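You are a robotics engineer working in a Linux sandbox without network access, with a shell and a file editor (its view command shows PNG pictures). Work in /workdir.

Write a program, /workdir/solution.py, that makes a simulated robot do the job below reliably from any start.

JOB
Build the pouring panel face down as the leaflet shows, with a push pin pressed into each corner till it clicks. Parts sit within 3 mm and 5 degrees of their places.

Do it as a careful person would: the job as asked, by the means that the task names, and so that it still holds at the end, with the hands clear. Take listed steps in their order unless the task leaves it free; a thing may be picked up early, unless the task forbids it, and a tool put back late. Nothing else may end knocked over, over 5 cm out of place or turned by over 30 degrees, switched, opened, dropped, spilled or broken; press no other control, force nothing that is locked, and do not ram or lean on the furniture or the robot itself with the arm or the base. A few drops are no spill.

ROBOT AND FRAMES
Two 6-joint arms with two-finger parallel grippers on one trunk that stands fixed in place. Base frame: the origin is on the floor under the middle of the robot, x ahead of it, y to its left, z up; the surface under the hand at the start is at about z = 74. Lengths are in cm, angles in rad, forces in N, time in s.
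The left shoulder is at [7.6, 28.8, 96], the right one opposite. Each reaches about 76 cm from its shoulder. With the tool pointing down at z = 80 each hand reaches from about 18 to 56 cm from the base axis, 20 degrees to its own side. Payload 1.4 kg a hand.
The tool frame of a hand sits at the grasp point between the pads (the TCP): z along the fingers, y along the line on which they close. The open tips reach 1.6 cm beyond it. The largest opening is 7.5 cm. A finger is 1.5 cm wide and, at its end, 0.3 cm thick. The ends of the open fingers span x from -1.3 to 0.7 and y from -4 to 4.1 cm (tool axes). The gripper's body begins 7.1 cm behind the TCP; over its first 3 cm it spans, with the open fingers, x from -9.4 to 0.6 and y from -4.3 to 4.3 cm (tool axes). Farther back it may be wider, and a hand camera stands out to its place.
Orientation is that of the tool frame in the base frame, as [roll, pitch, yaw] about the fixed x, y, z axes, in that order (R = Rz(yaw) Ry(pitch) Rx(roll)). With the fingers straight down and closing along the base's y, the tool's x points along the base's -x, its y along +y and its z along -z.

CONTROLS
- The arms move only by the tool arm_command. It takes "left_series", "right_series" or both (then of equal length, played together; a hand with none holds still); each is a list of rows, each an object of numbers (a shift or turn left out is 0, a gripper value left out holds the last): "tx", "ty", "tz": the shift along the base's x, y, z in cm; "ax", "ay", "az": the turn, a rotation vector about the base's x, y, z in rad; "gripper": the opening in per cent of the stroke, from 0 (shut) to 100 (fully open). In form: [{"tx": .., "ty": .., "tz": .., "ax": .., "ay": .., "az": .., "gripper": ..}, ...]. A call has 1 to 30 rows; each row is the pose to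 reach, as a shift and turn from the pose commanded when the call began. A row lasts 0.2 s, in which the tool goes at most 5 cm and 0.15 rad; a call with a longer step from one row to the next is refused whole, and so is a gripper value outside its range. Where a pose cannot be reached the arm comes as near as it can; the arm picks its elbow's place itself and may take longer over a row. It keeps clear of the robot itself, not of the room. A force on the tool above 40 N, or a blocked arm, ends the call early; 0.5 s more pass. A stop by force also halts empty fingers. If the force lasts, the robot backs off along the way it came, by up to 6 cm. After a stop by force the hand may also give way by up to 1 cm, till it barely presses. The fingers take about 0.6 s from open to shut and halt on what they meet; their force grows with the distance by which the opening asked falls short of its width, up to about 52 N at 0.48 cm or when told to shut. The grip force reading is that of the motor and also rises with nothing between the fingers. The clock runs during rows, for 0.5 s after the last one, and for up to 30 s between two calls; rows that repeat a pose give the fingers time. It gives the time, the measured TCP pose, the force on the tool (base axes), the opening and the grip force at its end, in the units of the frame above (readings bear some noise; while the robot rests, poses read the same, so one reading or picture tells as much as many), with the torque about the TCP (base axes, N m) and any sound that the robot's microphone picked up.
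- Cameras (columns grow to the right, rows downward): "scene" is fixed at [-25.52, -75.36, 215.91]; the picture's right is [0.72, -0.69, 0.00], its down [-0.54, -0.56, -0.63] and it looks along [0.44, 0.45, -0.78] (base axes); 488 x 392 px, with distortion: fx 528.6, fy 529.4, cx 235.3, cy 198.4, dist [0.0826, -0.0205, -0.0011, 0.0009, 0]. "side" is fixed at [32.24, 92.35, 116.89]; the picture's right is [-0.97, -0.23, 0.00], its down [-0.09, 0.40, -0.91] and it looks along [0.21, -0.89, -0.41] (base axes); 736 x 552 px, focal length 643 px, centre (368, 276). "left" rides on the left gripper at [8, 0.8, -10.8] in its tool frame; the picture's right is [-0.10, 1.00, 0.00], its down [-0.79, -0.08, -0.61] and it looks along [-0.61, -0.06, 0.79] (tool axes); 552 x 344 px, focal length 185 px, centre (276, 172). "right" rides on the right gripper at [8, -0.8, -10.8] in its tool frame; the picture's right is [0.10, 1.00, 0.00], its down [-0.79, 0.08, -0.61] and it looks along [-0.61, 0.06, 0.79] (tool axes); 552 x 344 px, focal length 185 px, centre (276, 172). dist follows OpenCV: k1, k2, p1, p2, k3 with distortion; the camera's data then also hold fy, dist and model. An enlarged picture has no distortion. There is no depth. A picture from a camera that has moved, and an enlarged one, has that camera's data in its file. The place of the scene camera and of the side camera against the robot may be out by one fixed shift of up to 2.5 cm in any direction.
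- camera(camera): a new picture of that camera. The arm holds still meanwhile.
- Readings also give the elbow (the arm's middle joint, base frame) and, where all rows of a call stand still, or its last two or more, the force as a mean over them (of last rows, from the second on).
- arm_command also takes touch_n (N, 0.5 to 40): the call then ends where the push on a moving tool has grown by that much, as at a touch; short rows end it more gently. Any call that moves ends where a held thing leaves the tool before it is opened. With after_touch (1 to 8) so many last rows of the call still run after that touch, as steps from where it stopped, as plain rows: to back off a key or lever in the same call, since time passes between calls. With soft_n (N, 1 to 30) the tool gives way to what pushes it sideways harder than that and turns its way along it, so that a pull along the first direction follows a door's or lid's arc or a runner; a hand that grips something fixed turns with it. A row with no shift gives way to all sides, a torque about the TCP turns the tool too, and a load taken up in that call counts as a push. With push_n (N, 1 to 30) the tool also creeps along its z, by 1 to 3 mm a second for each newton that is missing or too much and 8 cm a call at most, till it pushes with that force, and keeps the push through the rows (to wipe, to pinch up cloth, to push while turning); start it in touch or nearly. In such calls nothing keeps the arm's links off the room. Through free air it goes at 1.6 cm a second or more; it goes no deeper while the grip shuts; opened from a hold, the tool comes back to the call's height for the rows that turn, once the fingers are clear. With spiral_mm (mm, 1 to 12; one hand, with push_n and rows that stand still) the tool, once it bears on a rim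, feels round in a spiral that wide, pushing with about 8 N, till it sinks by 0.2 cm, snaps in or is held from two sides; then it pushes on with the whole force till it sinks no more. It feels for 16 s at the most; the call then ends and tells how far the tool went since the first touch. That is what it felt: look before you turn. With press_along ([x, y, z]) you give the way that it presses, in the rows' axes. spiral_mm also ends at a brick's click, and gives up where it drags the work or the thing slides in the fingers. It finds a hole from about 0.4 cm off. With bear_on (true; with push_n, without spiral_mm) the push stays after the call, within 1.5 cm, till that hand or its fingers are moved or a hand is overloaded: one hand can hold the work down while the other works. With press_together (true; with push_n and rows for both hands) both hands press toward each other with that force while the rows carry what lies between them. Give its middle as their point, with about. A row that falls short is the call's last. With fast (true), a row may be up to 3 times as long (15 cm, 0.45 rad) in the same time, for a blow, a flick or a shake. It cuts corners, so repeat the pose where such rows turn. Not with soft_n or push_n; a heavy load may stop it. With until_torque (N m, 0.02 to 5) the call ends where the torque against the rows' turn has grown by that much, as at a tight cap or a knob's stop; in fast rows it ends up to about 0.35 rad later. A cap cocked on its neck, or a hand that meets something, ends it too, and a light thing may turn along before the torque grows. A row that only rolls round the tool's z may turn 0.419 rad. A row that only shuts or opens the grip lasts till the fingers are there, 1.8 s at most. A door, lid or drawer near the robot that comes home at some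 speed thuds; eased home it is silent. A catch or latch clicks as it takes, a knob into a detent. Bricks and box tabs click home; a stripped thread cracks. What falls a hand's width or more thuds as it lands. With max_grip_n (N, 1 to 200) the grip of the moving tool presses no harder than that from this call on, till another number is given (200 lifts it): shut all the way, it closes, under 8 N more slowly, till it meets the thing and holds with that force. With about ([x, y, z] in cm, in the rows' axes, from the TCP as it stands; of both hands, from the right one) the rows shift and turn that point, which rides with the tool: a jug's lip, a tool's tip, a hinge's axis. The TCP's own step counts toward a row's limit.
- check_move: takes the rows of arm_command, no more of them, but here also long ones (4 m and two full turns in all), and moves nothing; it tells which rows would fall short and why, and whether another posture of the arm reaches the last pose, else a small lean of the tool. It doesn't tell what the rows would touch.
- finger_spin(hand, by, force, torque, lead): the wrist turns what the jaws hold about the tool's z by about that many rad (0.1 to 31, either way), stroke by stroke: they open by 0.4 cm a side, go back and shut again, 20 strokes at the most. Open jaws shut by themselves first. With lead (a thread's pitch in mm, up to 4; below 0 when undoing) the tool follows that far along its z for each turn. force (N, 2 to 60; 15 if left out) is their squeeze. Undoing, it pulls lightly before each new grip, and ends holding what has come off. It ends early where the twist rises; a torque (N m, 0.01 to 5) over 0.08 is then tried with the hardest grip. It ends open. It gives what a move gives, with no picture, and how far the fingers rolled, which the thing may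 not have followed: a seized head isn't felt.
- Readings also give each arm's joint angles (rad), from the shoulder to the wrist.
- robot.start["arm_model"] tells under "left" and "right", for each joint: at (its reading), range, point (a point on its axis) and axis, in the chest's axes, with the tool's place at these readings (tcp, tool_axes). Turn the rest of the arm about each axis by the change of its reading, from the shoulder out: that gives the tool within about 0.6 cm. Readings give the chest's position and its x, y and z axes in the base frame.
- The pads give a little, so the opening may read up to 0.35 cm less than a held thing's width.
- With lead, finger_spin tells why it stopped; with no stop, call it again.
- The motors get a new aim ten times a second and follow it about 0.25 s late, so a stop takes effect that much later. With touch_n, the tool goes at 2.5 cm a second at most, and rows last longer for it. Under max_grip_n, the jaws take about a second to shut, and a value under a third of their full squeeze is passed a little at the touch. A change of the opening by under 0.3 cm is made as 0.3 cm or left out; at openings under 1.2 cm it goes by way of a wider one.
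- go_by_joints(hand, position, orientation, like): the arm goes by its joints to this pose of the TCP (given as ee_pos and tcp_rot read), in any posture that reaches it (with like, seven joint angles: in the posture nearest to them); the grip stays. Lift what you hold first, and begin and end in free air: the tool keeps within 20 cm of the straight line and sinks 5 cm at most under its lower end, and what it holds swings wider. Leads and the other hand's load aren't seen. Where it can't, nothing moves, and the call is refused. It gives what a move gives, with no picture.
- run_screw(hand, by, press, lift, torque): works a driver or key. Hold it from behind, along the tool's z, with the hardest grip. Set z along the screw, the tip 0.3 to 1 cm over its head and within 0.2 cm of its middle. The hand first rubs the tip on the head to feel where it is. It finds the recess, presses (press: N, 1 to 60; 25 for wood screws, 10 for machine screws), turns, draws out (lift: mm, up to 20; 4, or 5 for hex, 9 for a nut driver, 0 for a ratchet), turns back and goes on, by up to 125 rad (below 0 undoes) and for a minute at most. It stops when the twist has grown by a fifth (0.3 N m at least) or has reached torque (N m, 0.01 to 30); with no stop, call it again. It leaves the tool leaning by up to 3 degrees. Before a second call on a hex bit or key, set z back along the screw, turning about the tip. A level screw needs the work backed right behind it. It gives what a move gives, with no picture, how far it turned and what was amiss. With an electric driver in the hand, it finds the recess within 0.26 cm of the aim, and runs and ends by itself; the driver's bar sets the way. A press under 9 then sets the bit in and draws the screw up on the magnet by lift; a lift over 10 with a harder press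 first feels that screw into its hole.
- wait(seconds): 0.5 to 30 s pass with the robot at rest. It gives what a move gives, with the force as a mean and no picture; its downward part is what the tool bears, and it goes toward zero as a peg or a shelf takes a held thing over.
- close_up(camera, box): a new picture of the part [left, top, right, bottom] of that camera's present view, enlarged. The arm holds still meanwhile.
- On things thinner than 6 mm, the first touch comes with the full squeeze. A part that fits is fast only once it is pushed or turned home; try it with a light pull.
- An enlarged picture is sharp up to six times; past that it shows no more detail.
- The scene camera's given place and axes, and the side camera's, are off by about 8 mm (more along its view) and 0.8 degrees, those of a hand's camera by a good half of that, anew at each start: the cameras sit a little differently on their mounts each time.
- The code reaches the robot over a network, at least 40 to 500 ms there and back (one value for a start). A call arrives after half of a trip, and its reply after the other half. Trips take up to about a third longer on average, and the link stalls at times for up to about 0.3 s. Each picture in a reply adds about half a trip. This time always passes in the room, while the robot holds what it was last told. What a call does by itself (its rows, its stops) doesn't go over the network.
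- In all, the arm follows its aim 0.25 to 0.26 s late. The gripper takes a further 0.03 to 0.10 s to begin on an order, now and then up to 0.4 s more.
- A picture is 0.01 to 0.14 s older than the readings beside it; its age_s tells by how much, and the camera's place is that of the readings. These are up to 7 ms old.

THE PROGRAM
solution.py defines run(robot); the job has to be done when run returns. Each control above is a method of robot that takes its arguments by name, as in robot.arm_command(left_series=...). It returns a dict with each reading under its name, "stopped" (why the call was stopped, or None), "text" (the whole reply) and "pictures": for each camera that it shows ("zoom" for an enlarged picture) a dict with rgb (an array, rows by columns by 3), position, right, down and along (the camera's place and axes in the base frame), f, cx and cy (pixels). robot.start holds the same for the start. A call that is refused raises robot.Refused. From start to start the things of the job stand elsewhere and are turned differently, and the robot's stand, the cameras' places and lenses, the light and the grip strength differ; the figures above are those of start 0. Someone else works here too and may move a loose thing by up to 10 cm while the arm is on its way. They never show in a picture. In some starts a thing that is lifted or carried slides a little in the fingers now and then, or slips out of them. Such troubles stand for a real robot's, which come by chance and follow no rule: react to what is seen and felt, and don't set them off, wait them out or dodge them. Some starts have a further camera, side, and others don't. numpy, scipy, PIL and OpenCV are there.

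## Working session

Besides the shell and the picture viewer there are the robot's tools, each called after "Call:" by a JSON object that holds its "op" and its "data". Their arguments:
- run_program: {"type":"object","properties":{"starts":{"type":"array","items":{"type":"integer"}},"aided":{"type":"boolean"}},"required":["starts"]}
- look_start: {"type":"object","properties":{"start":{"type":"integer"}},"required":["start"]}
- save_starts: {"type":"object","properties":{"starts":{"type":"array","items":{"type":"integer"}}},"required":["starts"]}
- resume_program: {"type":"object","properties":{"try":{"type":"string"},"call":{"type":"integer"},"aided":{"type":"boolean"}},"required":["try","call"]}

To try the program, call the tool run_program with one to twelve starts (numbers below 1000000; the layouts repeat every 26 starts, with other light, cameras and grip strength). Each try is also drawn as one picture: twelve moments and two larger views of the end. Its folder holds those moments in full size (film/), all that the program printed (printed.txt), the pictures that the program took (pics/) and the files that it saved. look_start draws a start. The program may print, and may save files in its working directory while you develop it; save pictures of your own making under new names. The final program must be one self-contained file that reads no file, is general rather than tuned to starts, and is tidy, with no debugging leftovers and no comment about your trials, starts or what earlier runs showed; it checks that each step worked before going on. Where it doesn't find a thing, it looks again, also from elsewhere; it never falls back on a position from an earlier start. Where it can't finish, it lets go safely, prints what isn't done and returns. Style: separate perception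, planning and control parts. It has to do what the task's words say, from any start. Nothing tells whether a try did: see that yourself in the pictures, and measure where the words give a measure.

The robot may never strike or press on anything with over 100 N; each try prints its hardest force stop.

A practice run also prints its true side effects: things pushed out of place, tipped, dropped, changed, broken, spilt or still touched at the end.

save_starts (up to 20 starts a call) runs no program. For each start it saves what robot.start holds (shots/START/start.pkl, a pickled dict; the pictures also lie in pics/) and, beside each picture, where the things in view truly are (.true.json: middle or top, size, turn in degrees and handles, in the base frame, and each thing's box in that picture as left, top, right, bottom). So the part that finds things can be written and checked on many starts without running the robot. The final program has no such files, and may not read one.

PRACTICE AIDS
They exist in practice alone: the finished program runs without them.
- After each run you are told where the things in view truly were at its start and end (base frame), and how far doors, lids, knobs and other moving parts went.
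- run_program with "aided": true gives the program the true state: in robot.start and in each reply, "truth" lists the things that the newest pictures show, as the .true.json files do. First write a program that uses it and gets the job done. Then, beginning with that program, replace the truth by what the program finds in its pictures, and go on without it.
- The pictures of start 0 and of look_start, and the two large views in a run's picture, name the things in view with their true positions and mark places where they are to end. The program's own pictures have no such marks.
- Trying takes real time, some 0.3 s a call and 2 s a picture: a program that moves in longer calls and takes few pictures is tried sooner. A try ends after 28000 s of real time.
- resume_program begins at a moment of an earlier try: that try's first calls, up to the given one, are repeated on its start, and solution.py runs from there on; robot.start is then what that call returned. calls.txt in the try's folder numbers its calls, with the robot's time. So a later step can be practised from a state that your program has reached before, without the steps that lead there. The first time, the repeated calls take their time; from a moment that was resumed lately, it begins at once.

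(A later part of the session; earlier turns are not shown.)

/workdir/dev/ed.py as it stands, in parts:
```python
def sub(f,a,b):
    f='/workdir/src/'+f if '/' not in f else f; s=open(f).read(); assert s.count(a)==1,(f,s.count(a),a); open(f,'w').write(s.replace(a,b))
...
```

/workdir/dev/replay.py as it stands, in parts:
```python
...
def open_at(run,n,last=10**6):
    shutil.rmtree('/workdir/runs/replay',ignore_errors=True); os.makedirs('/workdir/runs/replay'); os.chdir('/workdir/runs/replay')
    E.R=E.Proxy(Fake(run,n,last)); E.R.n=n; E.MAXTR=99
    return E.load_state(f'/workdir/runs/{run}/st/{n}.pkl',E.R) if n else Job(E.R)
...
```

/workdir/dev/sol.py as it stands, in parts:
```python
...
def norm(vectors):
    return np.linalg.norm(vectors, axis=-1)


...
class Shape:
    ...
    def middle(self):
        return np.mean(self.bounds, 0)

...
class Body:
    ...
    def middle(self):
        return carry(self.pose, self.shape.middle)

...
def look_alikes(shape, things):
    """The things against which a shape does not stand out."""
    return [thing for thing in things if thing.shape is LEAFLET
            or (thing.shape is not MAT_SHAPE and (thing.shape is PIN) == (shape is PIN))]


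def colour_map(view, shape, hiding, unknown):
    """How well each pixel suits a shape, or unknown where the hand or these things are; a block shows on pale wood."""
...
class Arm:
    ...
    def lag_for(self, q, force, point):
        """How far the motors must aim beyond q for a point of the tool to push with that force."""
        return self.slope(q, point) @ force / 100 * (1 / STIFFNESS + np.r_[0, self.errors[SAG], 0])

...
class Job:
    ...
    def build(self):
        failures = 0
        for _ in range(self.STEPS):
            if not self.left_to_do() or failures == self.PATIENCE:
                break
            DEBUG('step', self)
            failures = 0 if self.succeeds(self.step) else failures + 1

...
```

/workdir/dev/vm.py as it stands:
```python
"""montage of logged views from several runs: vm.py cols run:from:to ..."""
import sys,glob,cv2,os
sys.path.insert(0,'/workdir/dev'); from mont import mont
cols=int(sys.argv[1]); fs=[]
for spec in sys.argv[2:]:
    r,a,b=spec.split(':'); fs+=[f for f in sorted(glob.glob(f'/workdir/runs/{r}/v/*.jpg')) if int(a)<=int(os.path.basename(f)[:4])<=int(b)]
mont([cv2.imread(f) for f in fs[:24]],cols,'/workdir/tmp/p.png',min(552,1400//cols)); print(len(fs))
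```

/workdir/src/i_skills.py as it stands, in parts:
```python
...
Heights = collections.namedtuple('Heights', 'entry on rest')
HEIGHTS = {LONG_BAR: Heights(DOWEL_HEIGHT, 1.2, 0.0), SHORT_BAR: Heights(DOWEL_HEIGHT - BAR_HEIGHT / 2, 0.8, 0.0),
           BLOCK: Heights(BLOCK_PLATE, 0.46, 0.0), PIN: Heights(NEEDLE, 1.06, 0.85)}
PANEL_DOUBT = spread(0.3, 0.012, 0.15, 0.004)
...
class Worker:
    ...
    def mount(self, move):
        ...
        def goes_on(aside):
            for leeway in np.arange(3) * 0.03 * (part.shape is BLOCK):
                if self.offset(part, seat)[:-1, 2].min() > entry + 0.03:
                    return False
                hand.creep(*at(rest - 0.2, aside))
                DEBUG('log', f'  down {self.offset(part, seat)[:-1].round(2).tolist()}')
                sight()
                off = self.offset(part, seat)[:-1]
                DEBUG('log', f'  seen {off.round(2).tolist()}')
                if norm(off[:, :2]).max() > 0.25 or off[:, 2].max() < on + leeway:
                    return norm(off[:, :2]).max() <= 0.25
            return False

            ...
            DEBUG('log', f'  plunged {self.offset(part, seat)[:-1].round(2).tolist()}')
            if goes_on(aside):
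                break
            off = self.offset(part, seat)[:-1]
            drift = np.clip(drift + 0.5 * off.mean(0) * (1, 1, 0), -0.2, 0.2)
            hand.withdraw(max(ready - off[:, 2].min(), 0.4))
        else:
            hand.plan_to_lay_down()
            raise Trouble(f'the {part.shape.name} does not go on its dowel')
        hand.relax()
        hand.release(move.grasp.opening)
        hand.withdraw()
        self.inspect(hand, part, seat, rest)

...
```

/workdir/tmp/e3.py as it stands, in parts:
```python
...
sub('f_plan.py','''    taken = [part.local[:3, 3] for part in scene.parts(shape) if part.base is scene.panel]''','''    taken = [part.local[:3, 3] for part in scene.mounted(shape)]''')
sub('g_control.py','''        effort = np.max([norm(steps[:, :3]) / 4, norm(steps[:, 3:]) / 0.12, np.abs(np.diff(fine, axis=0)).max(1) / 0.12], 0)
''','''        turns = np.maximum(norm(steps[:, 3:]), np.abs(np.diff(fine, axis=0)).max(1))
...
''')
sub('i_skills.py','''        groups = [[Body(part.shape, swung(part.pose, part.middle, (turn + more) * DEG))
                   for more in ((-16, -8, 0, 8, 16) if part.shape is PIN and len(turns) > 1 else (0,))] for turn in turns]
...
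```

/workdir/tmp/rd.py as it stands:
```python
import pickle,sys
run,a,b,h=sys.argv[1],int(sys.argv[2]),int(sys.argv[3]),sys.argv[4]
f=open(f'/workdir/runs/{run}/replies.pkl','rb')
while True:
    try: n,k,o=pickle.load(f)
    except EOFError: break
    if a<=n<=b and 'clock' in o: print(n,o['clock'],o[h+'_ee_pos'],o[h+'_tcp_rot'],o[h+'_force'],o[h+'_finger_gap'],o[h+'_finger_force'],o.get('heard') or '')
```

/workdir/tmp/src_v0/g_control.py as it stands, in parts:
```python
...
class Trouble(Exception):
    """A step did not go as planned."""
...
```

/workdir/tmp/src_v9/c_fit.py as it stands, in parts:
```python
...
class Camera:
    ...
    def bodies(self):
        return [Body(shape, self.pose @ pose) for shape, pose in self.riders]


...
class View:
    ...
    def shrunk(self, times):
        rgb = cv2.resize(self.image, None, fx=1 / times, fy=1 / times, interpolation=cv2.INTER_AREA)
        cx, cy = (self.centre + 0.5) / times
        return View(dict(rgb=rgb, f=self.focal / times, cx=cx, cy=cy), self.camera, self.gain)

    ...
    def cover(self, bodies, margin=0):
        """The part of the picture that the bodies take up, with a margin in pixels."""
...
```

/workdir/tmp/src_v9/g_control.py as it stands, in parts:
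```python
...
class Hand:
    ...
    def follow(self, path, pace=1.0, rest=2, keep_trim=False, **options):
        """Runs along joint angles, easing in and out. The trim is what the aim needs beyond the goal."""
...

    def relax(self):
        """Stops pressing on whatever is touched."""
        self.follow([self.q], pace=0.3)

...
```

```bash
cd /workdir && python3 - <<'E'
import sys; sys.path.insert(0,'dev')
from ed import *
sub('g_control.py','''    def relax(self):
        """Stops pressing on whatever is touched."""
        self.follow([self.q], pace=0.3)''','''    def relax(self, force=0.0):
        """Stops pressing on whatever is touched, but for that force downward."""
        self.follow([self.q + self.arm.lag_for(self.q, -force * UP, np.zeros(3))], pace=0.3)''')
sub('i_skills.py',"for leeway in np.arange(3) * 0.03 * (part.shape is BLOCK):","for leeway in (0.0, 0.03, 0.06):")
sub('i_skills.py',"Heights(NEEDLE, 1.06, 0.85)","Heights(NEEDLE, 1.0, 0.85)")
sub('i_skills.py',"""            raise Trouble(f'the {part.shape.name} does not go on its dowel')
        hand.relax()""","""            raise Trouble(f'the {part.shape.name} does not go on its dowel')
        hand.relax(2.0)""")
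E
dev/lg.sh 046_start137 410 475 150; dev/lg.sh 046_start142 440 500 150; dev/lg.sh 046_start146 485 505 150;  dev/lg.sh 046_start146 680 705 150; dev/lg.sh 046_start144 340 372 150
```

```text
 418 grip 5.5 of 5.6 miss [-.06 -.08 -.15] z [.08 -.02 -1.] y [.27 .96 0]
 420 load .83/.83/.83 all .83 gap 5.5 slip [-.02 -.04 -.04 0 0 0] 
 420 mount corner block left cost .3 from [41. 54. 80.] to [45. 1. 75.] relay False q [.67 1.01 1.1 .98 1.48 -.93]
 423 load .83/.83 all .87 gap 5.5 slip [.01 0 -.02 0 0 0] panel [0 .1 .02]
 428 load .84/.84 all .88 gap 5.5 slip [0 0 -.01 0 0 0] panel [-.01 -.12 -.11]
 435 load .89/.89 all .92 gap 5.5 slip [.01 0 -.02 0 0 0] panel [-.04 -.03 -.06]
 443 entry [[-.02 -.03 .65]] joint 1 way [-.31 .24 -1.] aside [0 -0 0]
 448 plunged [[-.2 .12 .52]]
 450 down [[-.13 .09 .47]]
 451 load .86/.86 all .84 gap 5.5 slip [0 -.01 -.01 0 0 0] panel [.08 -.04 -.06]
 451 seen [[-.15 .17 .5]]
 452 down [[-.16 .14 .47]]
 453 load .86/.86 all .84 gap 5.5 slip [0 -.01 -.01 0 0 0] panel [.01 -.02 -.04]
 453 seen [[-.14 .18 .5]]
 454 down [[-.13 .19 .47]]
 455 load .86/.86 all .84 gap 5.5 slip [0 0 -.02 0 0 0] panel [.01 .01 -.02]
 455 seen [[-.15 .17 .49]]
 460 inspect .46 all .67 off [[-.1 .07 0]] tilt [0 0.]
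 460 inspect .80 all .83 off [[-.08 .13 .35]] tilt [-.06 .06]
 460 TROUBLE a corner block does not sit right
 460 pick corner block left cost .3 from [45. 1. 77.] to [45. 1. 75.] relay False q [.61 1.02 1.08 .97 1.6 .57]
 462 confirm 1.12 moved [.01 -.07 -.07 0 0 0]
 464 confirm 1.11 moved [-.03 .04 -.08 0 0 0]
 441 load .79/.85 all .78 gap 2.31 slip [-.02 0 .02 0 0 0] panel [-.03 .03 .06]
 441 seen [[-.08 .01 .2] [-.08 .06 .18]]
 446 inspect .89 all .85 off [[-.01 .01 0] [-.01 .01 0]] tilt [0 -0]
 446 pick corner block left cost .2 from [48. 35. 75.] to [55. 26. 75.] relay False q [.11 .97 1.17 .96 1.44 -1.4]
 449 confirm 1.18 moved [.16 .08 -.01 0 0 0]
 451 confirm 1.18 moved [-.07 .02 -.02 0 0 0]
 460 TROUBLE the fingers do not get down to the corner block
 461 pick corner block left cost .3 from [48. 35. 75.] to [55. 26. 75.] relay False q [-.08 .99 1.17 .96 1.45 1.55]
 464 confirm 1.15 moved [.04 -.04 .07 0 0 0]
 466 confirm 1.16 moved [-.02 .01 -.09 0 0 0]
 473 TROUBLE the fingers do not get down to the corner block
 474 pick corner block left cost .8 from [48. 35. 75.] to [54. 6. 75.] relay False q [.3 1.06 1.03 1. 1.44 1.94]
 476 confirm 1.11 moved [-.08 -.04 .06 0 0 0]
 478 confirm 1.17 moved [.06 .03 -.04 0 0 0]
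 491 grip 5.49 of 5.6 miss [.11 .07 -.11] z [-.08 .02 -1.] y [.18 .98 0]
 493 load .90/.90/.91 all .90 gap 5.49 slip [-.04 .01 .01 0 0 0] 
 493 mount corner block left cost .7 from [47. 35. 79.] to [54. 6. 75.] relay False q [.3 1.06 1.03 1. 1.44 1.93]
 496 load .94/.94 all .75 gap 5.49 slip [0 -.01 .02 0 0 0] panel [.04 -.15 .03]
 499 load .91/.92 all .88 gap 5.49 slip [0 -.01 0 0 0 0] panel [.06 .06 -.17]
 489 plunged [[-.05 -.03 .46]]
 491 down [[-.07 -.04 .15]]
 492 load .90/.90 all .90 gap 5.48 slip [.01 0 -.01 0 0 0] panel [-.08 .1 -.11]
 492 seen [[.04 -.12 .25]]
 497 inspect .90 all .83 off [[.01 -.01 0]] tilt [0 -0]
 497 pick push pin right cost .1 from [57. -46. 75.] to [51. 19. 77.] relay False q [.9 1.07 1.22 -.18 1.89 .23]
 500 confirm .13 moved [-3.25 -1.43 0 -.04 -.06 3.12]
 500 TROUBLE a push pin is not where it was
 686 pick push pin right cost 1.9 from [40. -12. 75.] to [33. -5. 77.] relay False q [.4 .48 2.24 .06 .54 -1.11]
 689 confirm .07 moved [.29 -3.79 -.04 -.07 .1 -3.14]
 689 TROUBLE a push pin is not where it was
 693 look 0 right [27. -4. 96.] 2 2 4 4 1
 693 pick push pin right cost 3.9 from [40. -12. 75.] to [33. -5. 77.] relay False q [.39 .58 2.03 .48 .5 -1.47]
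 696 confirm .06 moved [.28 -3.73 -.02 .06 -.08 3.14]
 696 TROUBLE a push pin is not where it was
 700 look 0 right [35. -18. 99.] 2 2 4 4 1
 700 pick push pin right cost 4.6 from [40. -12. 75.] to [41. -12. 75.] relay True q [.47 .71 1.78 .58 1.57 .13]
 702 confirm 1.00 moved [.04 .13 -.07 0 0 0]
 704 confirm 1.00 moved [-.01 -.02 -.01 .01 0 0]
 346 grip 2.34 of 2.4 miss [.06 -.08 -.14] z [.09 .01 -1.] y [-.12 .99 0]
 348 load .92/.92/.94 all .92 gap 2.34 slip [-.01 0 .01 0 0 0] 
 348 mount long bar left cost 1.9 from [51. 34. 80.] to [39. 7. 75.] relay False q [.54 .69 1.79 .66 1.47 -.95]
 351 load .79/.80 all .53 gap 2.34 slip [0 0 .03 0 0 0] panel [.04 -.05 -.06]
 351 TROUBLE the panel is not where it was
 354 mount long bar left cost 3.9 from [28. 13. 99.] to [39. 7. 75.] relay False q [.54 .68 1.8 .65 1.47 -.95]
 357 load .80/.81 all .56 gap 2.34 slip [0 0 .03 0 0 0] panel [.18 -.13 .02]
 357 TROUBLE the panel is not where it was
 360 lay long bar left cost 5.2 from [29. 13. 99.] to [38. 31. 74.] relay True q [-.01 .46 2.25 .41 1.61 .76]
 363 load .91/.91 all .91 gap 2.34 slip [-.01 -.02 .04 0 0 0] 
 371 pick long bar right cost 2.5 from [38. 31. 75.] to [39. 7. 75.] relay False q [.58 .7 1.93 .05 .91 -.81]
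```

```bash
cd /workdir && python3 - <<'E'
import sys; sys.path.insert(0,'dev')
from ed import *
sub('i_skills.py',"""                if norm(off[:, :2]).max() > 0.25 or off[:, 2].max() < on + leeway:
                    return norm(off[:, :2]).max() <= 0.25""","""                beside = norm(off[:, :2]).max()
                if beside > 0.25 or off[:, 2].max() < on + leeway * (beside < 0.15):
                    return beside <= 0.25""")
E
python3 dev/vm.py 4 046_start142:449:478 046_start146:500:500 046_start146:689:702 046_start144:351:357; python3 tmp/rd.py 046_start142 452 460 left; python3 tmp/rd.py 046_start142 467 473 left
```

```text
17
452 716.9 [48.09, 37.63, 79.78] [-3.072, 0.065, -1.663] [0.1, -0.2, 1.8] 7.49 0.0 
453 718.1 [47.83, 37.61, 79.43] [-3.086, 0.061, -1.656] [-0.9, 0.2, 1.1] 7.49 0.1 
454 719.2 [47.68, 37.67, 78.85] [-3.095, 0.068, -1.656] [-2.8, -1.0, 0.5] 7.49 0.0 
455 720.4 [47.7, 37.55, 78.69] [-3.095, 0.068, -1.658] [-0.2, -0.2, 1.4] 7.49 0.1 
456 721.6 [47.48, 37.53, 78.06] [-3.112, 0.061, -1.653] [-3.4, -0.9, 0.3] 7.49 0.1 
457 722.7 [47.97, 37.67, 78.0] [-3.093, 0.066, -1.651] [-1.7, 0.3, 1.5] 7.49 0.0 
458 723.9 [48.07, 37.77, 77.88] [-3.088, 0.07, -1.649] [1.5, 0.6, 1.5] 7.49 0.0 
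459 725.0 [48.02, 37.8, 77.72] [-3.088, 0.07, -1.649] [-0.1, -0.6, 1.8] 7.46 0.1 
460 726.2 [48.03, 37.85, 77.67] [-3.084, 0.065, -1.649] [-1.0, 0.0, 5.6] 7.46 0.0 
467 741.0 [47.08, 37.27, 79.0] [3.094, -0.052, 1.489] [0.5, 1.6, 1.2] 7.49 0.1 
468 742.2 [47.0, 37.24, 78.56] [3.1, -0.053, 1.487] [-1.7, -0.1, 1.3] 7.49 0.0 
469 743.3 [47.0, 37.27, 78.53] [3.098, -0.052, 1.487] [-0.1, 0.9, 2.4] 7.49 0.0 
470 744.5 [47.05, 37.31, 78.12] [3.098, -0.06, 1.483] [0.2, 0.1, 1.4] 7.49 0.0 
471 745.6 [47.03, 37.34, 77.79] [3.093, -0.061, 1.485] [1.3, 0.2, 3.1] 7.46 0.1 
472 746.8 [47.07, 37.38, 77.75] [3.089, -0.068, 1.485] [2.6, -0.3, 5.2] 7.46 0.1 
473 747.9 [47.05, 37.41, 77.69] [3.089, -0.068, 1.485] [-2.8, -0.4, 6.2] 7.46 0.0 
```

View /workdir/tmp/p.png

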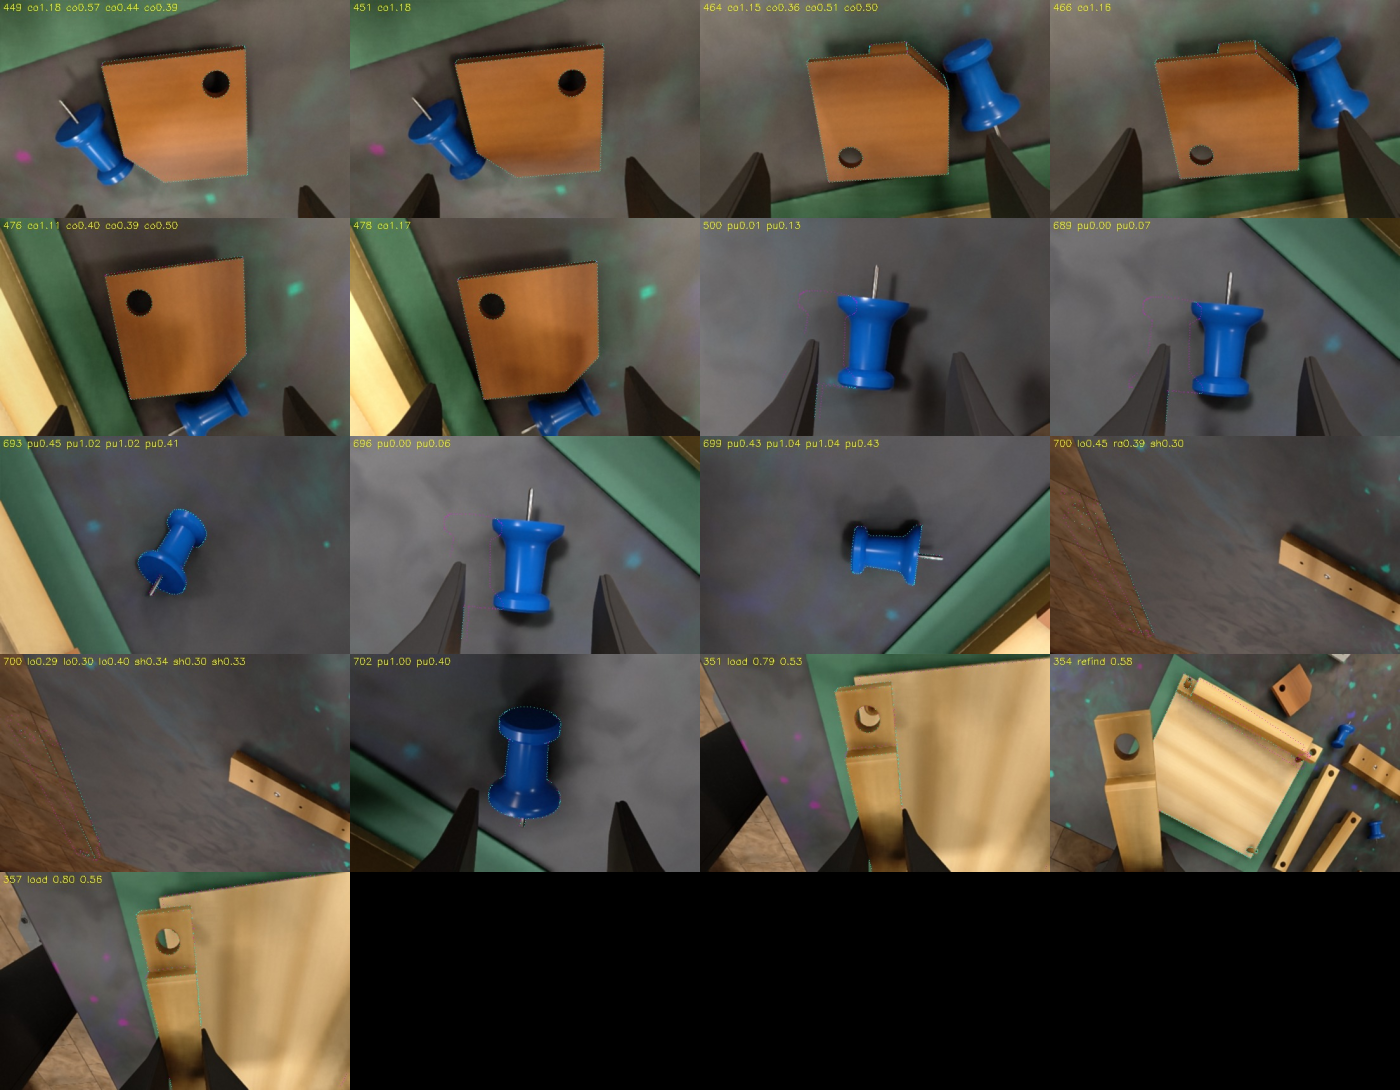

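```bash
cd /workdir && cat src/d_find.py | sed -n 1,235p; grep -nE "pick|lay|rake|look|TROUBLE|thud|draw" runs/046_start142/log.txt | cut -c1-110 | head -50
```

```text
CELL = 0.3
TABLE_GREY = 90     # the brightness to which pictures of the table are brought
LIKELY, SURE = 0.62, 0.85
EDGE_STEP = 0.5     # the change in the root of brightness, from cell to cell, that is half sure to be an edge

Lead = collections.namedtuple('Lead', 'promise shape place yaw')


def level_pose(shape, x=0, y=0, level=0, yaw=0):
    """A thing lying at rest."""
    return lying_pin(x, y, level, yaw) if shape is PIN else flat_pose(x, y, level, yaw)


# The other ways in which a part can come to lie.
ODD_RESTS = {shape: [rested(shape, rot_x(roll * DEG)) for roll in (90, -90, 180)] for shape in BARS}
ODD_RESTS[BLOCK] = [rested(BLOCK, turn(angle * DEG))
                    for turn, angle in ((rot_y, -29.7), (rot_x, 29.7), (rot_y, 90), (rot_x, -90), (rot_x, 180))]


def look_alikes(shape, things):
    """The things against which a shape does not stand out."""
    return [thing for thing in things if thing.shape is LEAFLET
            or (thing.shape is not MAT_SHAPE and (thing.shape is PIN) == (shape is PIN))]


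def colour_map(view, shape, hiding, unknown):
    """How well each pixel suits a shape, or unknown where the hand or these things are; a block shows on pale wood."""
    rgb = view.image * view.gain
    suits = colour_kinds(rgb, view.gain)[..., BLUE if shape is PIN else WOOD]
    pale = [thing for thing in hiding if shape is BLOCK and thing.shape in (PANEL, *BARS)]
    if pale:
        redness = (rgb[..., 0] - rgb[..., 1]) / np.maximum(rgb[..., 0] - rgb[..., 2], 10)
        suits = np.where(view.cover(pale, 1), suits * soft(redness, 0.42, 0.56), suits)
    hidden = view.cover(view.camera.bodies() + [thing for thing in hiding if thing not in pale], 1)
    return np.float32(np.where(hidden, unknown, suits))


@functools.lru_cache(maxsize=None)
def stencils(shape):
    """For a range of turns: the shape's footprint less a band around it."""
    turns = {PIN: range(0, 180, 45), BLOCK: range(0, 90, 10)}.get(shape, range(-90, 90, 4))
    corners = carry(level_pose(shape), np.vstack([c for c in shape.corners if np.ptp(c[:, 0]) > 0.3]))
    found = []
    for yaw in np.array(turns) * DEG:
        outline = (corners @ rot_z(yaw).T)[:, 1::-1] / CELL
        half = np.ceil(np.abs(outline).max(0) + 2.2 / CELL).astype(int)
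        inside = np.zeros(2 * half[::-1] + 1, np.uint8)
        cv2.fillConvexPoly(inside, cv2.convexHull(np.int32((outline + half) * 8)), 1, shift=3)
        away = cv2.distanceTransform(1 - inside, cv2.DIST_L2, 3) * CELL
        core = cv2.erode(inside, np.ones((3, 3)))
        band = (away > 0.6) & (away < 1.9)
        found.append((yaw, np.float32(core / core.sum() - band / band.sum())))
    return found


class Chart:
    """A picture redrawn as a map, as if all that it shows lay at one level."""

    def __init__(self, view, level):
        self.view = view
        self.places = level_map(np.arange(12, 92, CELL), np.arange(-65, 80, CELL), level)
        self.pixels, depth = view.project(self.places)
        steep = angle_between(view.camera.pose[:3, 3] - self.places, UP) < 66 * DEG
        self.shown = view.inside(self.pixels, 2) & (depth > 2) & steep
        self.rgb = view.colours(self.pixels)

    def redrawn(self, picture, unknown=0):
        return np.where(self.shown, cv2.remap(picture, np.float32(self.pixels), None, cv2.INTER_LINEAR), unknown)

    def table_colour(self):
        """The table is the commonest of the dull colours below the camera."""
        hand = self.redrawn(self.view.cover(self.view.camera.bodies(), 1), 1)
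        rgb = self.rgb[(hand == 0) & (self.places[..., 0] > 25)]
        vivid = np.ptp(rgb, axis=1) / (rgb.sum(1) + 20)
        return np.median(rgb[vivid < np.quantile(vivid, 0.4)], axis=0)

    def leads(self, shape, scores, least):
        """The peaks in a map of scores for each of the shape's stencils, best first."""
        best, turns = np.max(scores, 0), np.argmax(scores, 0)
        peaks = np.argwhere((best > least) & (best == cv2.dilate(best, np.ones((15, 15)))))
        found = [Lead(best[k, n], shape, self.places[k, n], stencils(shape)[turns[k, n]][0]) for k, n in peaks]
        return sorted(found, key=lambda lead: -lead.promise)

    def by_colour(self, shape, hiding, least=0.52):
        """Where the map has a patch of the shape's colour and size."""
        suits = self.redrawn(colour_map(self.view, shape, hiding, 0.35), 0.35)
        return self.leads(shape, [cv2.filter2D(suits, -1, stencil) for _, stencil in stencils(shape)], least)

    def by_edges(self, bar, things, ground):
        """Where edges that none of the things accounts for run like the sides of a bar, on one thing as the ground."""
        known = self.view.cover(self.view.camera.bodies())
        columns, rows = Matches(self.view, things, things, 0, 2).pixels.round().astype(int).T
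        known[rows, columns] = 1
        fresh = self.redrawn(cv2.dilate(known, np.ones((5, 5))), 1) == 0
        along_x, along_y = np.gradient(np.sqrt(self.rgb), axis=(0, 1))
        slope = along_x + 1j * along_y
        heading = -fresh.astype(int) * (slope ** 2).sum(-1) / ((np.abs(slope) ** 2).sum(-1) + EDGE_STEP ** 2)
        on_ground = self.redrawn(self.view.cover([ground], 20)) > 0
        scores = []
        for yaw, stencil in stencils(bar):
            rim = cv2.dilate(np.float32(stencil > 0), np.ones((3, 3))) - (stencil > 0)
            runs = np.float32(np.maximum((heading * np.exp(-2j * yaw)).real, 0))
            scores.append(cv2.filter2D(runs, -1, rim / rim.sum()) * on_ground)
        return self.leads(bar, scores, 0.3)


def overlay(view, bodies, things, slack):
    """Shifts each body on its level to where its outline best covers its colour; tells how well each does."""
    small = view.shrunk(3)
    suits = colour_map(small, bodies[0].shape, look_alikes(bodies[0].shape, things), 0.5)
    scores = []
    for body in bodies:
        pixel, depth = small.project(body.middle)
        scale = small.focal / max(depth, 8)
        inside = small.cover([body])
        band = cv2.dilate(inside, np.ones((2 * int(0.3 * scale) + 3,) * 2)) - inside
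        pad = int(slack * scale) + 1
        stencil = np.float32(inside / max(inside.sum(), 1) - band / max(band.sum(), 1))
        score = cv2.matchTemplate(np.pad(suits, pad, constant_values=0.5), stencil, cv2.TM_CCORR)
        _, best, _, shift = cv2.minMaxLoc(score)
        body.pose = shifted(body.pose, small.on_level(pixel + shift - pad, body.middle[2]) - body.middle)
        scores.append(best)
    return np.array(scores)


def likeness(fit, body):
    """How well a fitted body explains the pictures, scaled to the contrast of its edges; holes count for a third."""
    share, count = fit.support(body)
    holes = fit.holes & (fit.owner == fit.fitted.index(body))
    share = share if holes.sum() < 6 else (2 * share + fit.agree[holes].mean()) / 3
    return share * soft(count, 10, 30) * {PIN: 1.2, BLOCK: 1.2, RACK: 0.82}.get(body.shape, 1)


def guesses_at(lead, eye, things, rests):
    """Groups of near guesses at the thing behind a lead, one group for each way that it may lie and face."""
    shape, sight = lead.shape, eye + np.outer(np.linspace(0.8, 1.01, 40), lead.place - eye)
    floor = level_of(things, sight)
    k = np.argmax(sight[:, 2] < floor + 1.25)
    if shape is PIN:
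        turns = np.arange(0, 360, 15).reshape(4, 6)
    else:
        turns = np.add.outer((0, 90, 180, 270), (-6, 0, 6)) if shape is BLOCK else [(-2, 0, 2)]
    return [[Body(shape, level_pose(shape, *sight[k, :2], floor[k], lead.yaw + turn * DEG) @ rest) for turn in group]
            for rest in rests for group in turns]


def uneven(body, things):
    """Whether there is a step in what lies under a body or right beside it."""
    away = carry(body.pose, body.shape.skin[::3]) - body.middle
    return np.ptp(level_of(things, body.middle + away + 0.4 * unit(away))) > 0.2


def let_down(body, things, eye):
    """Moves a body along its line of sight, and tilts it, till it rests on what lies under it."""
    for _ in range(2):
        middle = body.middle
        away = carry(body.pose, body.shape.skin[::2]) - middle
        above = middle[2] + away[:, 2] - level_of(things, middle + away - 0.3 * unit(away))
        rows = np.c_[np.ones(len(away)), away[:, 1], -away[:, 0]]
        lift, *tilt = linprog((1, 0, 0), -rows, above, bounds=[(None, None), (-0.22, 0.22), (-0.22, 0.22)]).x
        moved = middle + lift * (middle - eye) / (middle - eye)[2]
        body.pose = make_pose(rot_of((*tilt, 0)), moved) @ shifted(body.pose, -middle)


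def best_match(view, things, groups, slack, fresh=False):
    """Of groups of guesses at a thing that lies at rest, the likest one, fitted, and its likeness."""
    best, scores = [], []
    for group in groups:
        body = group[0]
        if len(group) > 1:
            overlay(view, group, things, slack)
            body = group[overlay(view, group, things, 0.6).argmax()]
        doubt = spread(0.25, 0.15, 0.12, 0.1) if body.shape is PIN else spread(0.5, 0.05, 0.12, 0.006)
        if body.shape is not PIN and uneven(body, things):
            doubt = spread(0.5, 0.05, 0.3, 0.04)
            if fresh:
                let_down(body, things, view.camera.pose[:3, 3])
        fit = align([view], things + [body], {body: doubt}, 0.5 if body.shape in (PIN, BLOCK) else 1.8)
        best.append(body)
        scores.append(likeness(fit, body))
    DEBUG('match', view, [best[np.argmax(scores)]], things, [(b.shape.name, s) for b, s in zip(best, scores)])
    body = best[np.argmax(scores)]
    if body.shape is PIN:
        body.pose = rolled(body.pose, np.cross(UP, body.pose[:3, 2]))
    return body, max(scores)


def unhidden(view, body, things):
    """The share of a body that is in the picture with nothing before it."""
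    points, eye = carry(body.pose, body.shape.skin[::4]), view.camera.pose[:3, 3]
    pixels, depth = view.project(points)
    others = view.camera.bodies() + [thing for thing in things if thing is not body]
    return np.mean(view.inside(pixels) & (depth > 2) & (cast_all(others, eye, points - eye)[0] > 0.93))


def examine(hand, scene, leads, coloured):
    """The likest thing behind some rival leads, from a close picture, and its likeness.

    Once the work has begun, a part may have fallen and lie in any way. The close picture's colours line the guesses
    up only if the leads came by colour.
    """
    eye, lying = hand.camera().pose[:3, 3], scene.without(hand.load)

    def guesses(odd):
        groups = [group for lead in leads
                  for group in guesses_at(lead, eye, lying, ODD_RESTS.get(lead.shape, []) if odd else [np.eye(4)])]
        return groups if coloured else [group[1:2] for group in groups]

    usual, odd = guesses(False), guesses(True) * scene.surveyed()
    view = hand.look(np.vstack([group[0].corners() for group in usual + odd]), margin=1.5)
    slack = 1.5 if leads[0].shape in (PIN, BLOCK) else 4.0
    body, score = best_match(view, lying, usual, slack, fresh=True)
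    if odd:
        other, rival = best_match(view, lying, odd, slack, fresh=True)
        body, score = (other, rival - 0.05) if rival - 0.05 > score else (body, score)
    apart = (all(thing.clearance(body.middle[None], 1.0) > 0.3 for thing in lying)
             and scene.room(carry(body.pose, body.shape.skin)) > -0.6)
    return body, score if apart and unhidden(view, body, scene.things) > 0.9 else min(score, LIKELY)


def scan(hand, scene, enough):
    """Adds the things that the hand now sees to the scene, a missing part if its likeness is above enough.

    Gives places that want another look.
    """
    chart, unsure = Chart(hand.look(), TABLE_Z + 1.2), []

    def follow_up(leads, coloured):
        leads = sorted(leads, key=lambda lead: -lead.promise)
        while leads:
            promise, shape, place, yaw = leads[0]
            first = Body(shape, level_pose(shape, *place[:2], level_of(scene.without(hand.load), place[None])[0], yaw))
            rivals = [lead for lead in leads if (lead.shape is PIN) == (shape is PIN)
1:  65 look 0 left [36. 20. 96.] 1 0 3 3 0
2:  73 look 1 left [ 42.   3. 100.] 1 1 3 4 1
3:  77 look 2 left [ 44.  46. 100.] 2 1 4 4 1
4:  86 look 3 left [35.  4. 96.] 2 2 4 4 1
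5:  86 pick rake right short bar for [ 78. -18.  75.] cost -14.1
13: 158   drawn miss [[-0.0, 0.1, 0.0], [0.0, 0.1, 0.0]]
14: 164 look 0 right [ 52. -15.  95.] 2 2 4 4 1
15: 164 lay short bar right cost 3.7 from [ 50. -12.  90.] to [45. -3. 74.] relay True q [0.7  0.76 1.66 0.51 
17: 174 pick long bar left cost 0.1 from [46. 43. 75.] to [56. 16. 75.] relay False q [ 0.18  1.12  0.95  1.03
22: 191 mount long bar left cost 0.1 from [46. 42. 79.] to [56. 16. 75.] relay False q [ 0.18  1.12  0.94  1.0
31: 225 pick long bar left cost 1.9 from [60. 51. 75.] to [39. 16. 75.] relay False q [ 0.2   0.48  2.13  0.46
36: 242 mount long bar left cost 1.9 from [59. 51. 79.] to [39. 16. 75.] relay False q [ 0.19  0.47  2.13  0.4
51: 295 pick short bar left cost 1.0 from [45. -3. 75.] to [48. 28. 75.] relay False q [0.   0.71 1.73 0.58 1.
56: 314 mount short bar left cost 1.0 from [45. -3. 79.] to [48. 28. 75.] relay False q [0.   0.71 1.73 0.58 1
65: 347 pick far push pin right cost 4.6 from [ 69. -25.  75.] to [ 39. -14.  75.]
70: 364 lay push pin right cost 2.9 from [ 69. -25.  79.] to [ 39. -14.  75.] relay True q [ 0.34  0.51  2.44 
72: 374 pick far push pin left cost 5.8 from [68.  1. 75.] to [54. 35. 75.]
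77: 395 lay push pin left cost 2.7 from [68.  1. 80.] to [54. 35. 75.] relay True q [-0.34  0.94  1.35  0.8   
79: 405 pick short bar right cost 1.1 from [ 56. -35.  75.] to [46.  5. 75.] relay False q [0.76 1.09 0.98 0.8
84: 422 mount short bar right cost 1.1 from [ 55. -35.  79.] to [46.  5. 75.] relay False q [0.76 1.09 0.98 0.
93: 446 pick corner block left cost 0.2 from [48. 35. 75.] to [55. 26. 75.] relay False q [ 0.11  0.97  1.17  
96: 460 TROUBLE the fingers do not get down to the corner block
97: 461 pick corner block left cost 0.3 from [48. 35. 75.] to [55. 26. 75.] relay False q [-0.08  0.99  1.17  
100: 473 TROUBLE the fingers do not get down to the corner block
101: 474 pick corner block left cost 0.8 from [48. 35. 75.] to [54.  6. 75.] relay False q [0.3  1.06 1.03 1. 
106: 493 mount corner block left cost 0.7 from [47. 35. 79.] to [54.  6. 75.] relay False q [0.3  1.06 1.03 1.
116: 521 pick corner block left cost 1.4 from [47. 65. 75.] to [55. 26. 75.] relay False q [-0.19  1.12  1.04 
121: 545 mount corner block left cost 0.2 from [46. 65. 79.] to [55. 26. 75.] relay False q [-0.19  1.12  1.04
137: 598 pick corner block right cost 1.8 from [ 51. -13.  75.] to [39.  7. 75.] relay False q [0.84 1.   1.09
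142: 622 mount corner block right cost 1.8 from [ 51. -13.  80.] to [39.  7. 75.] relay False q [0.84 1.01 1.0
152: 650 pick corner block left cost 2.6 from [ 49. -23.  75.] to [40. 27. 75.] relay False q [-0.22  0.62  1.
157: 667 mount corner block left cost 1.8 from [ 49. -22.  78.] to [40. 27. 75.] relay False q [-0.22  0.61  1
167: 697 pick push pin left cost 0.1 from [ 39. -13.  75.] to [56. 27. 77.] relay False q [-0.06  0.59  2.24 -
172: 718 mount push pin left cost 0.1 from [ 39. -13.  79.] to [56. 27. 77.] relay False q [-0.07  0.59  2.23 
194: 787 pick push pin left cost 0.2 from [54. 35. 75.] to [55.  5. 77.] relay False q [ 0.65  0.8   1.71 -0.1
196: 790 pick push pin left cost 0.2 from [52. 35. 75.] to [55.  5. 77.] relay False q [ 0.65  0.8   1.71 -0.1
201: 807 mount push pin left cost 0.2 from [52. 35. 80.] to [55.  5. 77.] relay False q [ 0.64  0.79  1.72 -0.
230: 892 pick push pin right cost 1.9 from [ 32. -19.  75.] to [39. 28. 77.] relay False q [1.19 1.19 0.94 0.0
235: 909 mount push pin right cost 1.9 from [ 32. -19.  80.] to [39. 28. 77.] relay False q [1.19 1.19 0.94 0.
257: 982 pick push pin right cost 6.4 from [66. -9. 75.] to [43. -3. 75.] relay True q [ 0.44  0.85  1.6   0.5
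262: 999 lay push pin right cost 4.6 from [66. -9. 79.] to [43. -3. 75.] relay True q [ 0.44  0.84  1.64  0.5 
264:1009 pick push pin left cost 2.0 from [42. -3. 75.] to [38.  6. 77.] relay False q [ 0.97  0.47  2.25 -0.0
269:1027 mount push pin left cost 2.0 from [42. -3. 79.] to [38.  6. 77.] relay False q [0.97 0.47 2.22 0.01 2
```

```bash
cd /workdir && export OMP_NUM_THREADS=1 OPENBLAS_NUM_THREADS=1 && ls runs/046_start146/st | sort -n | tr '\n' ' '; cat > tmp/dbg146.py <<'E'
import sys; sys.path.insert(0,'/workdir/dev')
import replay, sol, numpy as np, cv2
job=replay.open_at('046_start146',686,689)
ov=sol.overlay; K=[]
def overlay(view,bodies,things,slack):
    p=[b.middle.copy() for b in bodies]; s=ov(view,bodies,things,slack)
    small=view.shrunk(3); suits=sol.colour_map(small,bodies[0].shape,sol.look_alikes(bodies[0].shape,things),0.5)
    print(s.round(2),[(b.middle-a).round(1).tolist() for a,b in zip(p,bodies)][2], view.gain)
    K.append(np.hstack([np.uint8(small.image[...,::-1].clip(0,255)),cv2.cvtColor(np.uint8(suits*255),cv2.COLOR_GRAY2BGR),cv2.cvtColor(np.uint8(small.cover([bodies[2]])*255),cv2.COLOR_GRAY2BGR)]))
    return s
sol.overlay=overlay
try: job.build()
except KeyboardInterrupt: pass
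cv2.imwrite('/workdir/tmp/p.png',cv2.resize(np.vstack(K[:2]),None,fx=2,fy=2))
E
python3 tmp/dbg146.py; grep -n "def colour_kinds" -A22 src/c_fit.py
```

```text
0.pkl 80.pkl 96.pkl 138.pkl 154.pkl 186.pkl 203.pkl 238.pkl 260.pkl 270.pkl 292.pkl 322.pkl 338.pkl 368.pkl 384.pkl 412.pkl 429.pkl 455.pkl 471.pkl 497.pkl 500.pkl 526.pkl 546.pkl 582.pkl 600.pkl 623.pkl 660.pkl 676.pkl 686.pkl 689.pkl 696.pkl 716.pkl 726.pkl 746.pkl 769.pkl 799.pkl 821.pkl 831.pkl 848.pkl 874.pkl [0.1  0.11 0.12 0.13 0.12] [-1.0, -0.6, 0.0] [0.94 0.96 0.91]
[0.1  0.11 0.13 0.13 0.12] [-0.5, -0.4, 0.0] [0.94 0.96 0.91]
[0.06 0.06 0.06 0.07 0.06] [-0.2, -1.6, 0.0] [0.94 0.96 0.91]
[0.06 0.06 0.07 0.07 0.06] [-0.5, -0.3, 0.0] [0.94 0.96 0.91]
replay ends at 690 arm_command
8:def colour_kinds(rgb, gain):
9-    """How well each colour suits each material, from 0 to 1; gain is what the picture was multiplied by."""
10-    r, g, b = rgb[..., 0], rgb[..., 1], rgb[..., 2]
11-    total = r + g + b + 20
12-    burnt = soft((rgb / gain)[..., :2].min(-1), 200, 235)
13-    green = soft((g - r) / total, 0.015, 0.06) * soft((g - b) / total, -0.02, 0.01) * (1 - burnt)
14-    blue = soft((b - r) / total, 0.08, 0.18) * soft((b - g) / total, 0.02, 0.08)
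15-    warm = soft((r - b) / total, 0.05, 0.13) * (1 - green)
16-    glare = np.maximum(soft(np.minimum(r, g), 200, 240), burnt)
17-    grey = (1 - np.maximum(np.maximum(green, blue), warm)) * (1 - glare)
18-    wood = np.maximum(warm, glare)
19-    dark = 1 - soft(total, 70, 140)
20-    kinds = np.ones(rgb.shape[:-1] + (10,), np.float32)
21-    kinds[..., TABLE] = 0.25 + 0.75 * np.maximum(grey, dark)
22-    kinds[..., MAT] = 0.05 + 0.95 * np.maximum(green, 0.6 * dark)
23-    kinds[..., WOOD] = kinds[..., DOWEL] = kinds[..., CHERRY] = 0.03 + 0.97 * wood
24-    kinds[..., BLUE] = 0.03 + 0.97 * np.maximum(blue, 0.3 * glare + 0.45 * soft(total, 80, 50))
25-    return kinds
26-
27-
28-class Camera:
29-    """Where a picture was taken from; riders are (shape, pose in the camera's frame)."""
30-
```

View /workdir/tmp/p.png

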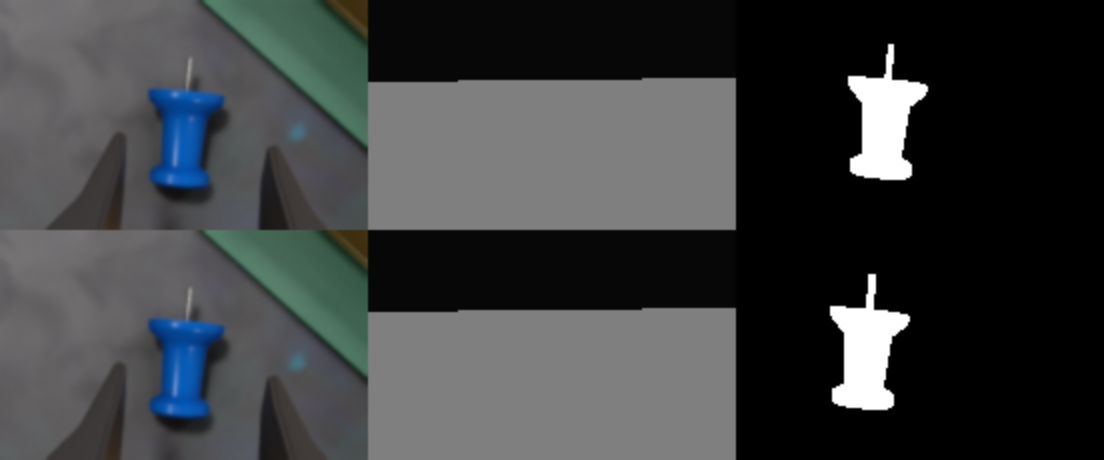

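```bash
cd /workdir && sed -n 28,135p src/c_fit.py; grep -n "\.cover(" src/*.py | cut -c1-150
```

```text
class Camera:
    """Where a picture was taken from; riders are (shape, pose in the camera's frame)."""

    def __init__(self, pose, riders=()):
        self.pose = pose
        self.riders = list(riders)

    def bodies(self):
        return [Body(shape, self.pose @ pose) for shape, pose in self.riders]


def picture_pose(picture):
    rot = Rotation.from_matrix(np.c_[picture['right'], picture['down'], picture['along']]).as_matrix()
    return make_pose(rot, picture['position'])


class View:
    """One picture without distortion; several may share a camera."""

    def __init__(self, picture, camera, gain=1.0):
        self.camera = camera
        self.focal = picture['f']
        self.centre = np.array([picture['cx'], picture['cy']]) - 0.5
        self.image = cv2.GaussianBlur(np.float32(picture['rgb']), (0, 0), 0.7)
        self.gain = np.float32(gain)
        self.size = np.array(self.image.shape[1::-1])

    def shrunk(self, times):
        rgb = cv2.resize(self.image, None, fx=1 / times, fy=1 / times, interpolation=cv2.INTER_AREA)
        cx, cy = (self.centre + 0.5) / times
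        return View(dict(rgb=rgb, f=self.focal / times, cx=cx, cy=cy), self.camera, self.gain)

    def project(self, points):
        local = carry(inverse(self.camera.pose), points)
        depth = local[..., 2]
        return local[..., :2] / np.maximum(depth, 0.1)[..., None] * self.focal + self.centre, depth

    def rays(self, pixels):
        flat = (np.asarray(pixels, float) - self.centre) / self.focal
        return np.concatenate([flat, np.ones(flat.shape[:-1] + (1,))], -1) @ self.camera.pose[:3, :3].T

    def on_level(self, pixels, height):
        rays, eye = self.rays(pixels), self.camera.pose[:3, 3]
        return eye + rays * ((height - eye[2]) / np.minimum(rays[..., 2], -1e-3))[..., None]

    def inside(self, pixels, margin=0):
        return np.all((pixels >= margin) & (pixels <= self.size - 1 - margin), axis=-1)

    def colours(self, pixels):
        """The colours at pixels, an array of rows by columns by 2, with the camera's cast taken out."""
        rgb = cv2.remap(self.image, np.float32(pixels), None, cv2.INTER_LINEAR, borderMode=cv2.BORDER_REPLICATE)
        return rgb * self.gain

    def cover(self, bodies, margin=0):
        """The part of the picture that the bodies take up, with a margin in pixels."""
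        mask = np.zeros(self.size[::-1], np.uint8)
        for body in bodies:
            for corners in body.shape.corners:
                local = carry(inverse(self.camera.pose) @ body.pose, corners)
                front, behind = local[local[:, 2] >= 1, None], local[None, local[:, 2] < 1]
                cuts = front + (behind - front) * (front[..., 2:] - 1) / (front[..., 2:] - behind[..., 2:])
                local = np.vstack([front[:, 0], cuts.reshape(-1, 3)])
                if len(local):
                    pixels = local[:, :2] / local[:, 2:] * self.focal + self.centre
                    cv2.fillConvexPoly(mask, cv2.convexHull(np.int32(np.clip(pixels, -3e4, 3e4).round())), 1)
        return cv2.dilate(mask, np.ones((2 * margin + 1,) * 2))


class Matches:
    """The visible edge points of some bodies in one view, with the picture's edges near each."""

    CHOICES = 4

    def __init__(self, view, fitted, scene, reach, step=5.0):
        self.view = view
        eye = view.camera.pose[:3, 3]
        points, tangents, holes, owner = [], [], [], []
        for index, body in enumerate(fitted):
            local_eye = carry(inverse(body.pose), eye)
            p, t, h = body.shape.edge_points(local_eye, step * max(norm(local_eye), 8) / view.focal)
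            points.append(carry(body.pose, p))
            tangents.append(t @ body.pose[:3, :3].T)
            holes.append(h)
            owner.append(np.full(len(p), index))
        points, tangents, holes, owner = map(np.concatenate, (points, tangents, holes, owner))
        pixels, depth = view.project(points)
        along = view.project(points + 0.01 * tangents)[0] - pixels
        keep = np.flatnonzero((depth > 2) & view.inside(pixels, 4) & (norm(along) > 0.002 * view.focal / depth))
        scene = list(scene) + view.camera.bodies()
        keep = keep[cast_all(scene, eye, points[keep] - eye, shrink=0.02)[0] > 0.998]
        along = unit(along[keep])
        across = np.c_[-along[:, 1], along[:, 0]]
        offset = np.maximum(1.2, 0.04 * view.focal / depth[keep])[:, None] * across
        (far0, side0, face0), (far1, side1, face1) = (
            cast_all(scene, eye, view.rays(pixels[keep] + sign * offset)) for sign in (-1, 1))
        seam = (side0 == side1) & (((face0 * face1).sum(1) > 0.95) | (side0 == BLUE)) & ~holes[keep]
        apart = np.abs(np.minimum(far0, 500) - np.minimum(far1, 500)) > 0.6
        good = (side0 != HAND) & (side1 != HAND) & (apart | ~seam)
        self.sides = np.c_[side0, side1][good]
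        keep = keep[good]
        self.points, self.pixels, self.owner, self.holes = points[keep], pixels[keep], owner[keep], holes[keep]
        self.sides[self.holes] = HOLE
        self.across = across[good]
        self.trust = np.where(seam[good], 0.3, 1.0)
        local = carry(inverse(view.camera.pose), self.points)
        slope = np.c_[self.across, -(self.across * local[:, :2]).sum(1) / local[:, 2]]
        self.gradient = view.focal / local[:, 2:] * slope @ view.camera.pose[:3, :3].T
        self.offsets = self.weights = np.zeros((0, self.CHOICES))
src/d_find.py:35:        suits = np.where(view.cover(pale, 1), suits * soft(redness, 0.42, 0.56), suits)
src/d_find.py:36:    hidden = view.cover(view.camera.bodies() + [thing for thing in hiding if thing not in pale], 1)
src/d_find.py:74:        hand = self.redrawn(self.view.cover(self.view.camera.bodies(), 1), 1)
src/d_find.py:93:        known = self.view.cover(self.view.camera.bodies())
src/d_find.py:100:        on_ground = self.redrawn(self.view.cover([ground], 20)) > 0
src/d_find.py:117:        inside = small.cover([body])
src/d_find.py:268:        hidden = view.cover(view.camera.bodies() + [self.scene.panel], 2)
src/f_plan.py:67:        free = lens.cover(self.hand.in_view(lens.camera), 6) == 0
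```

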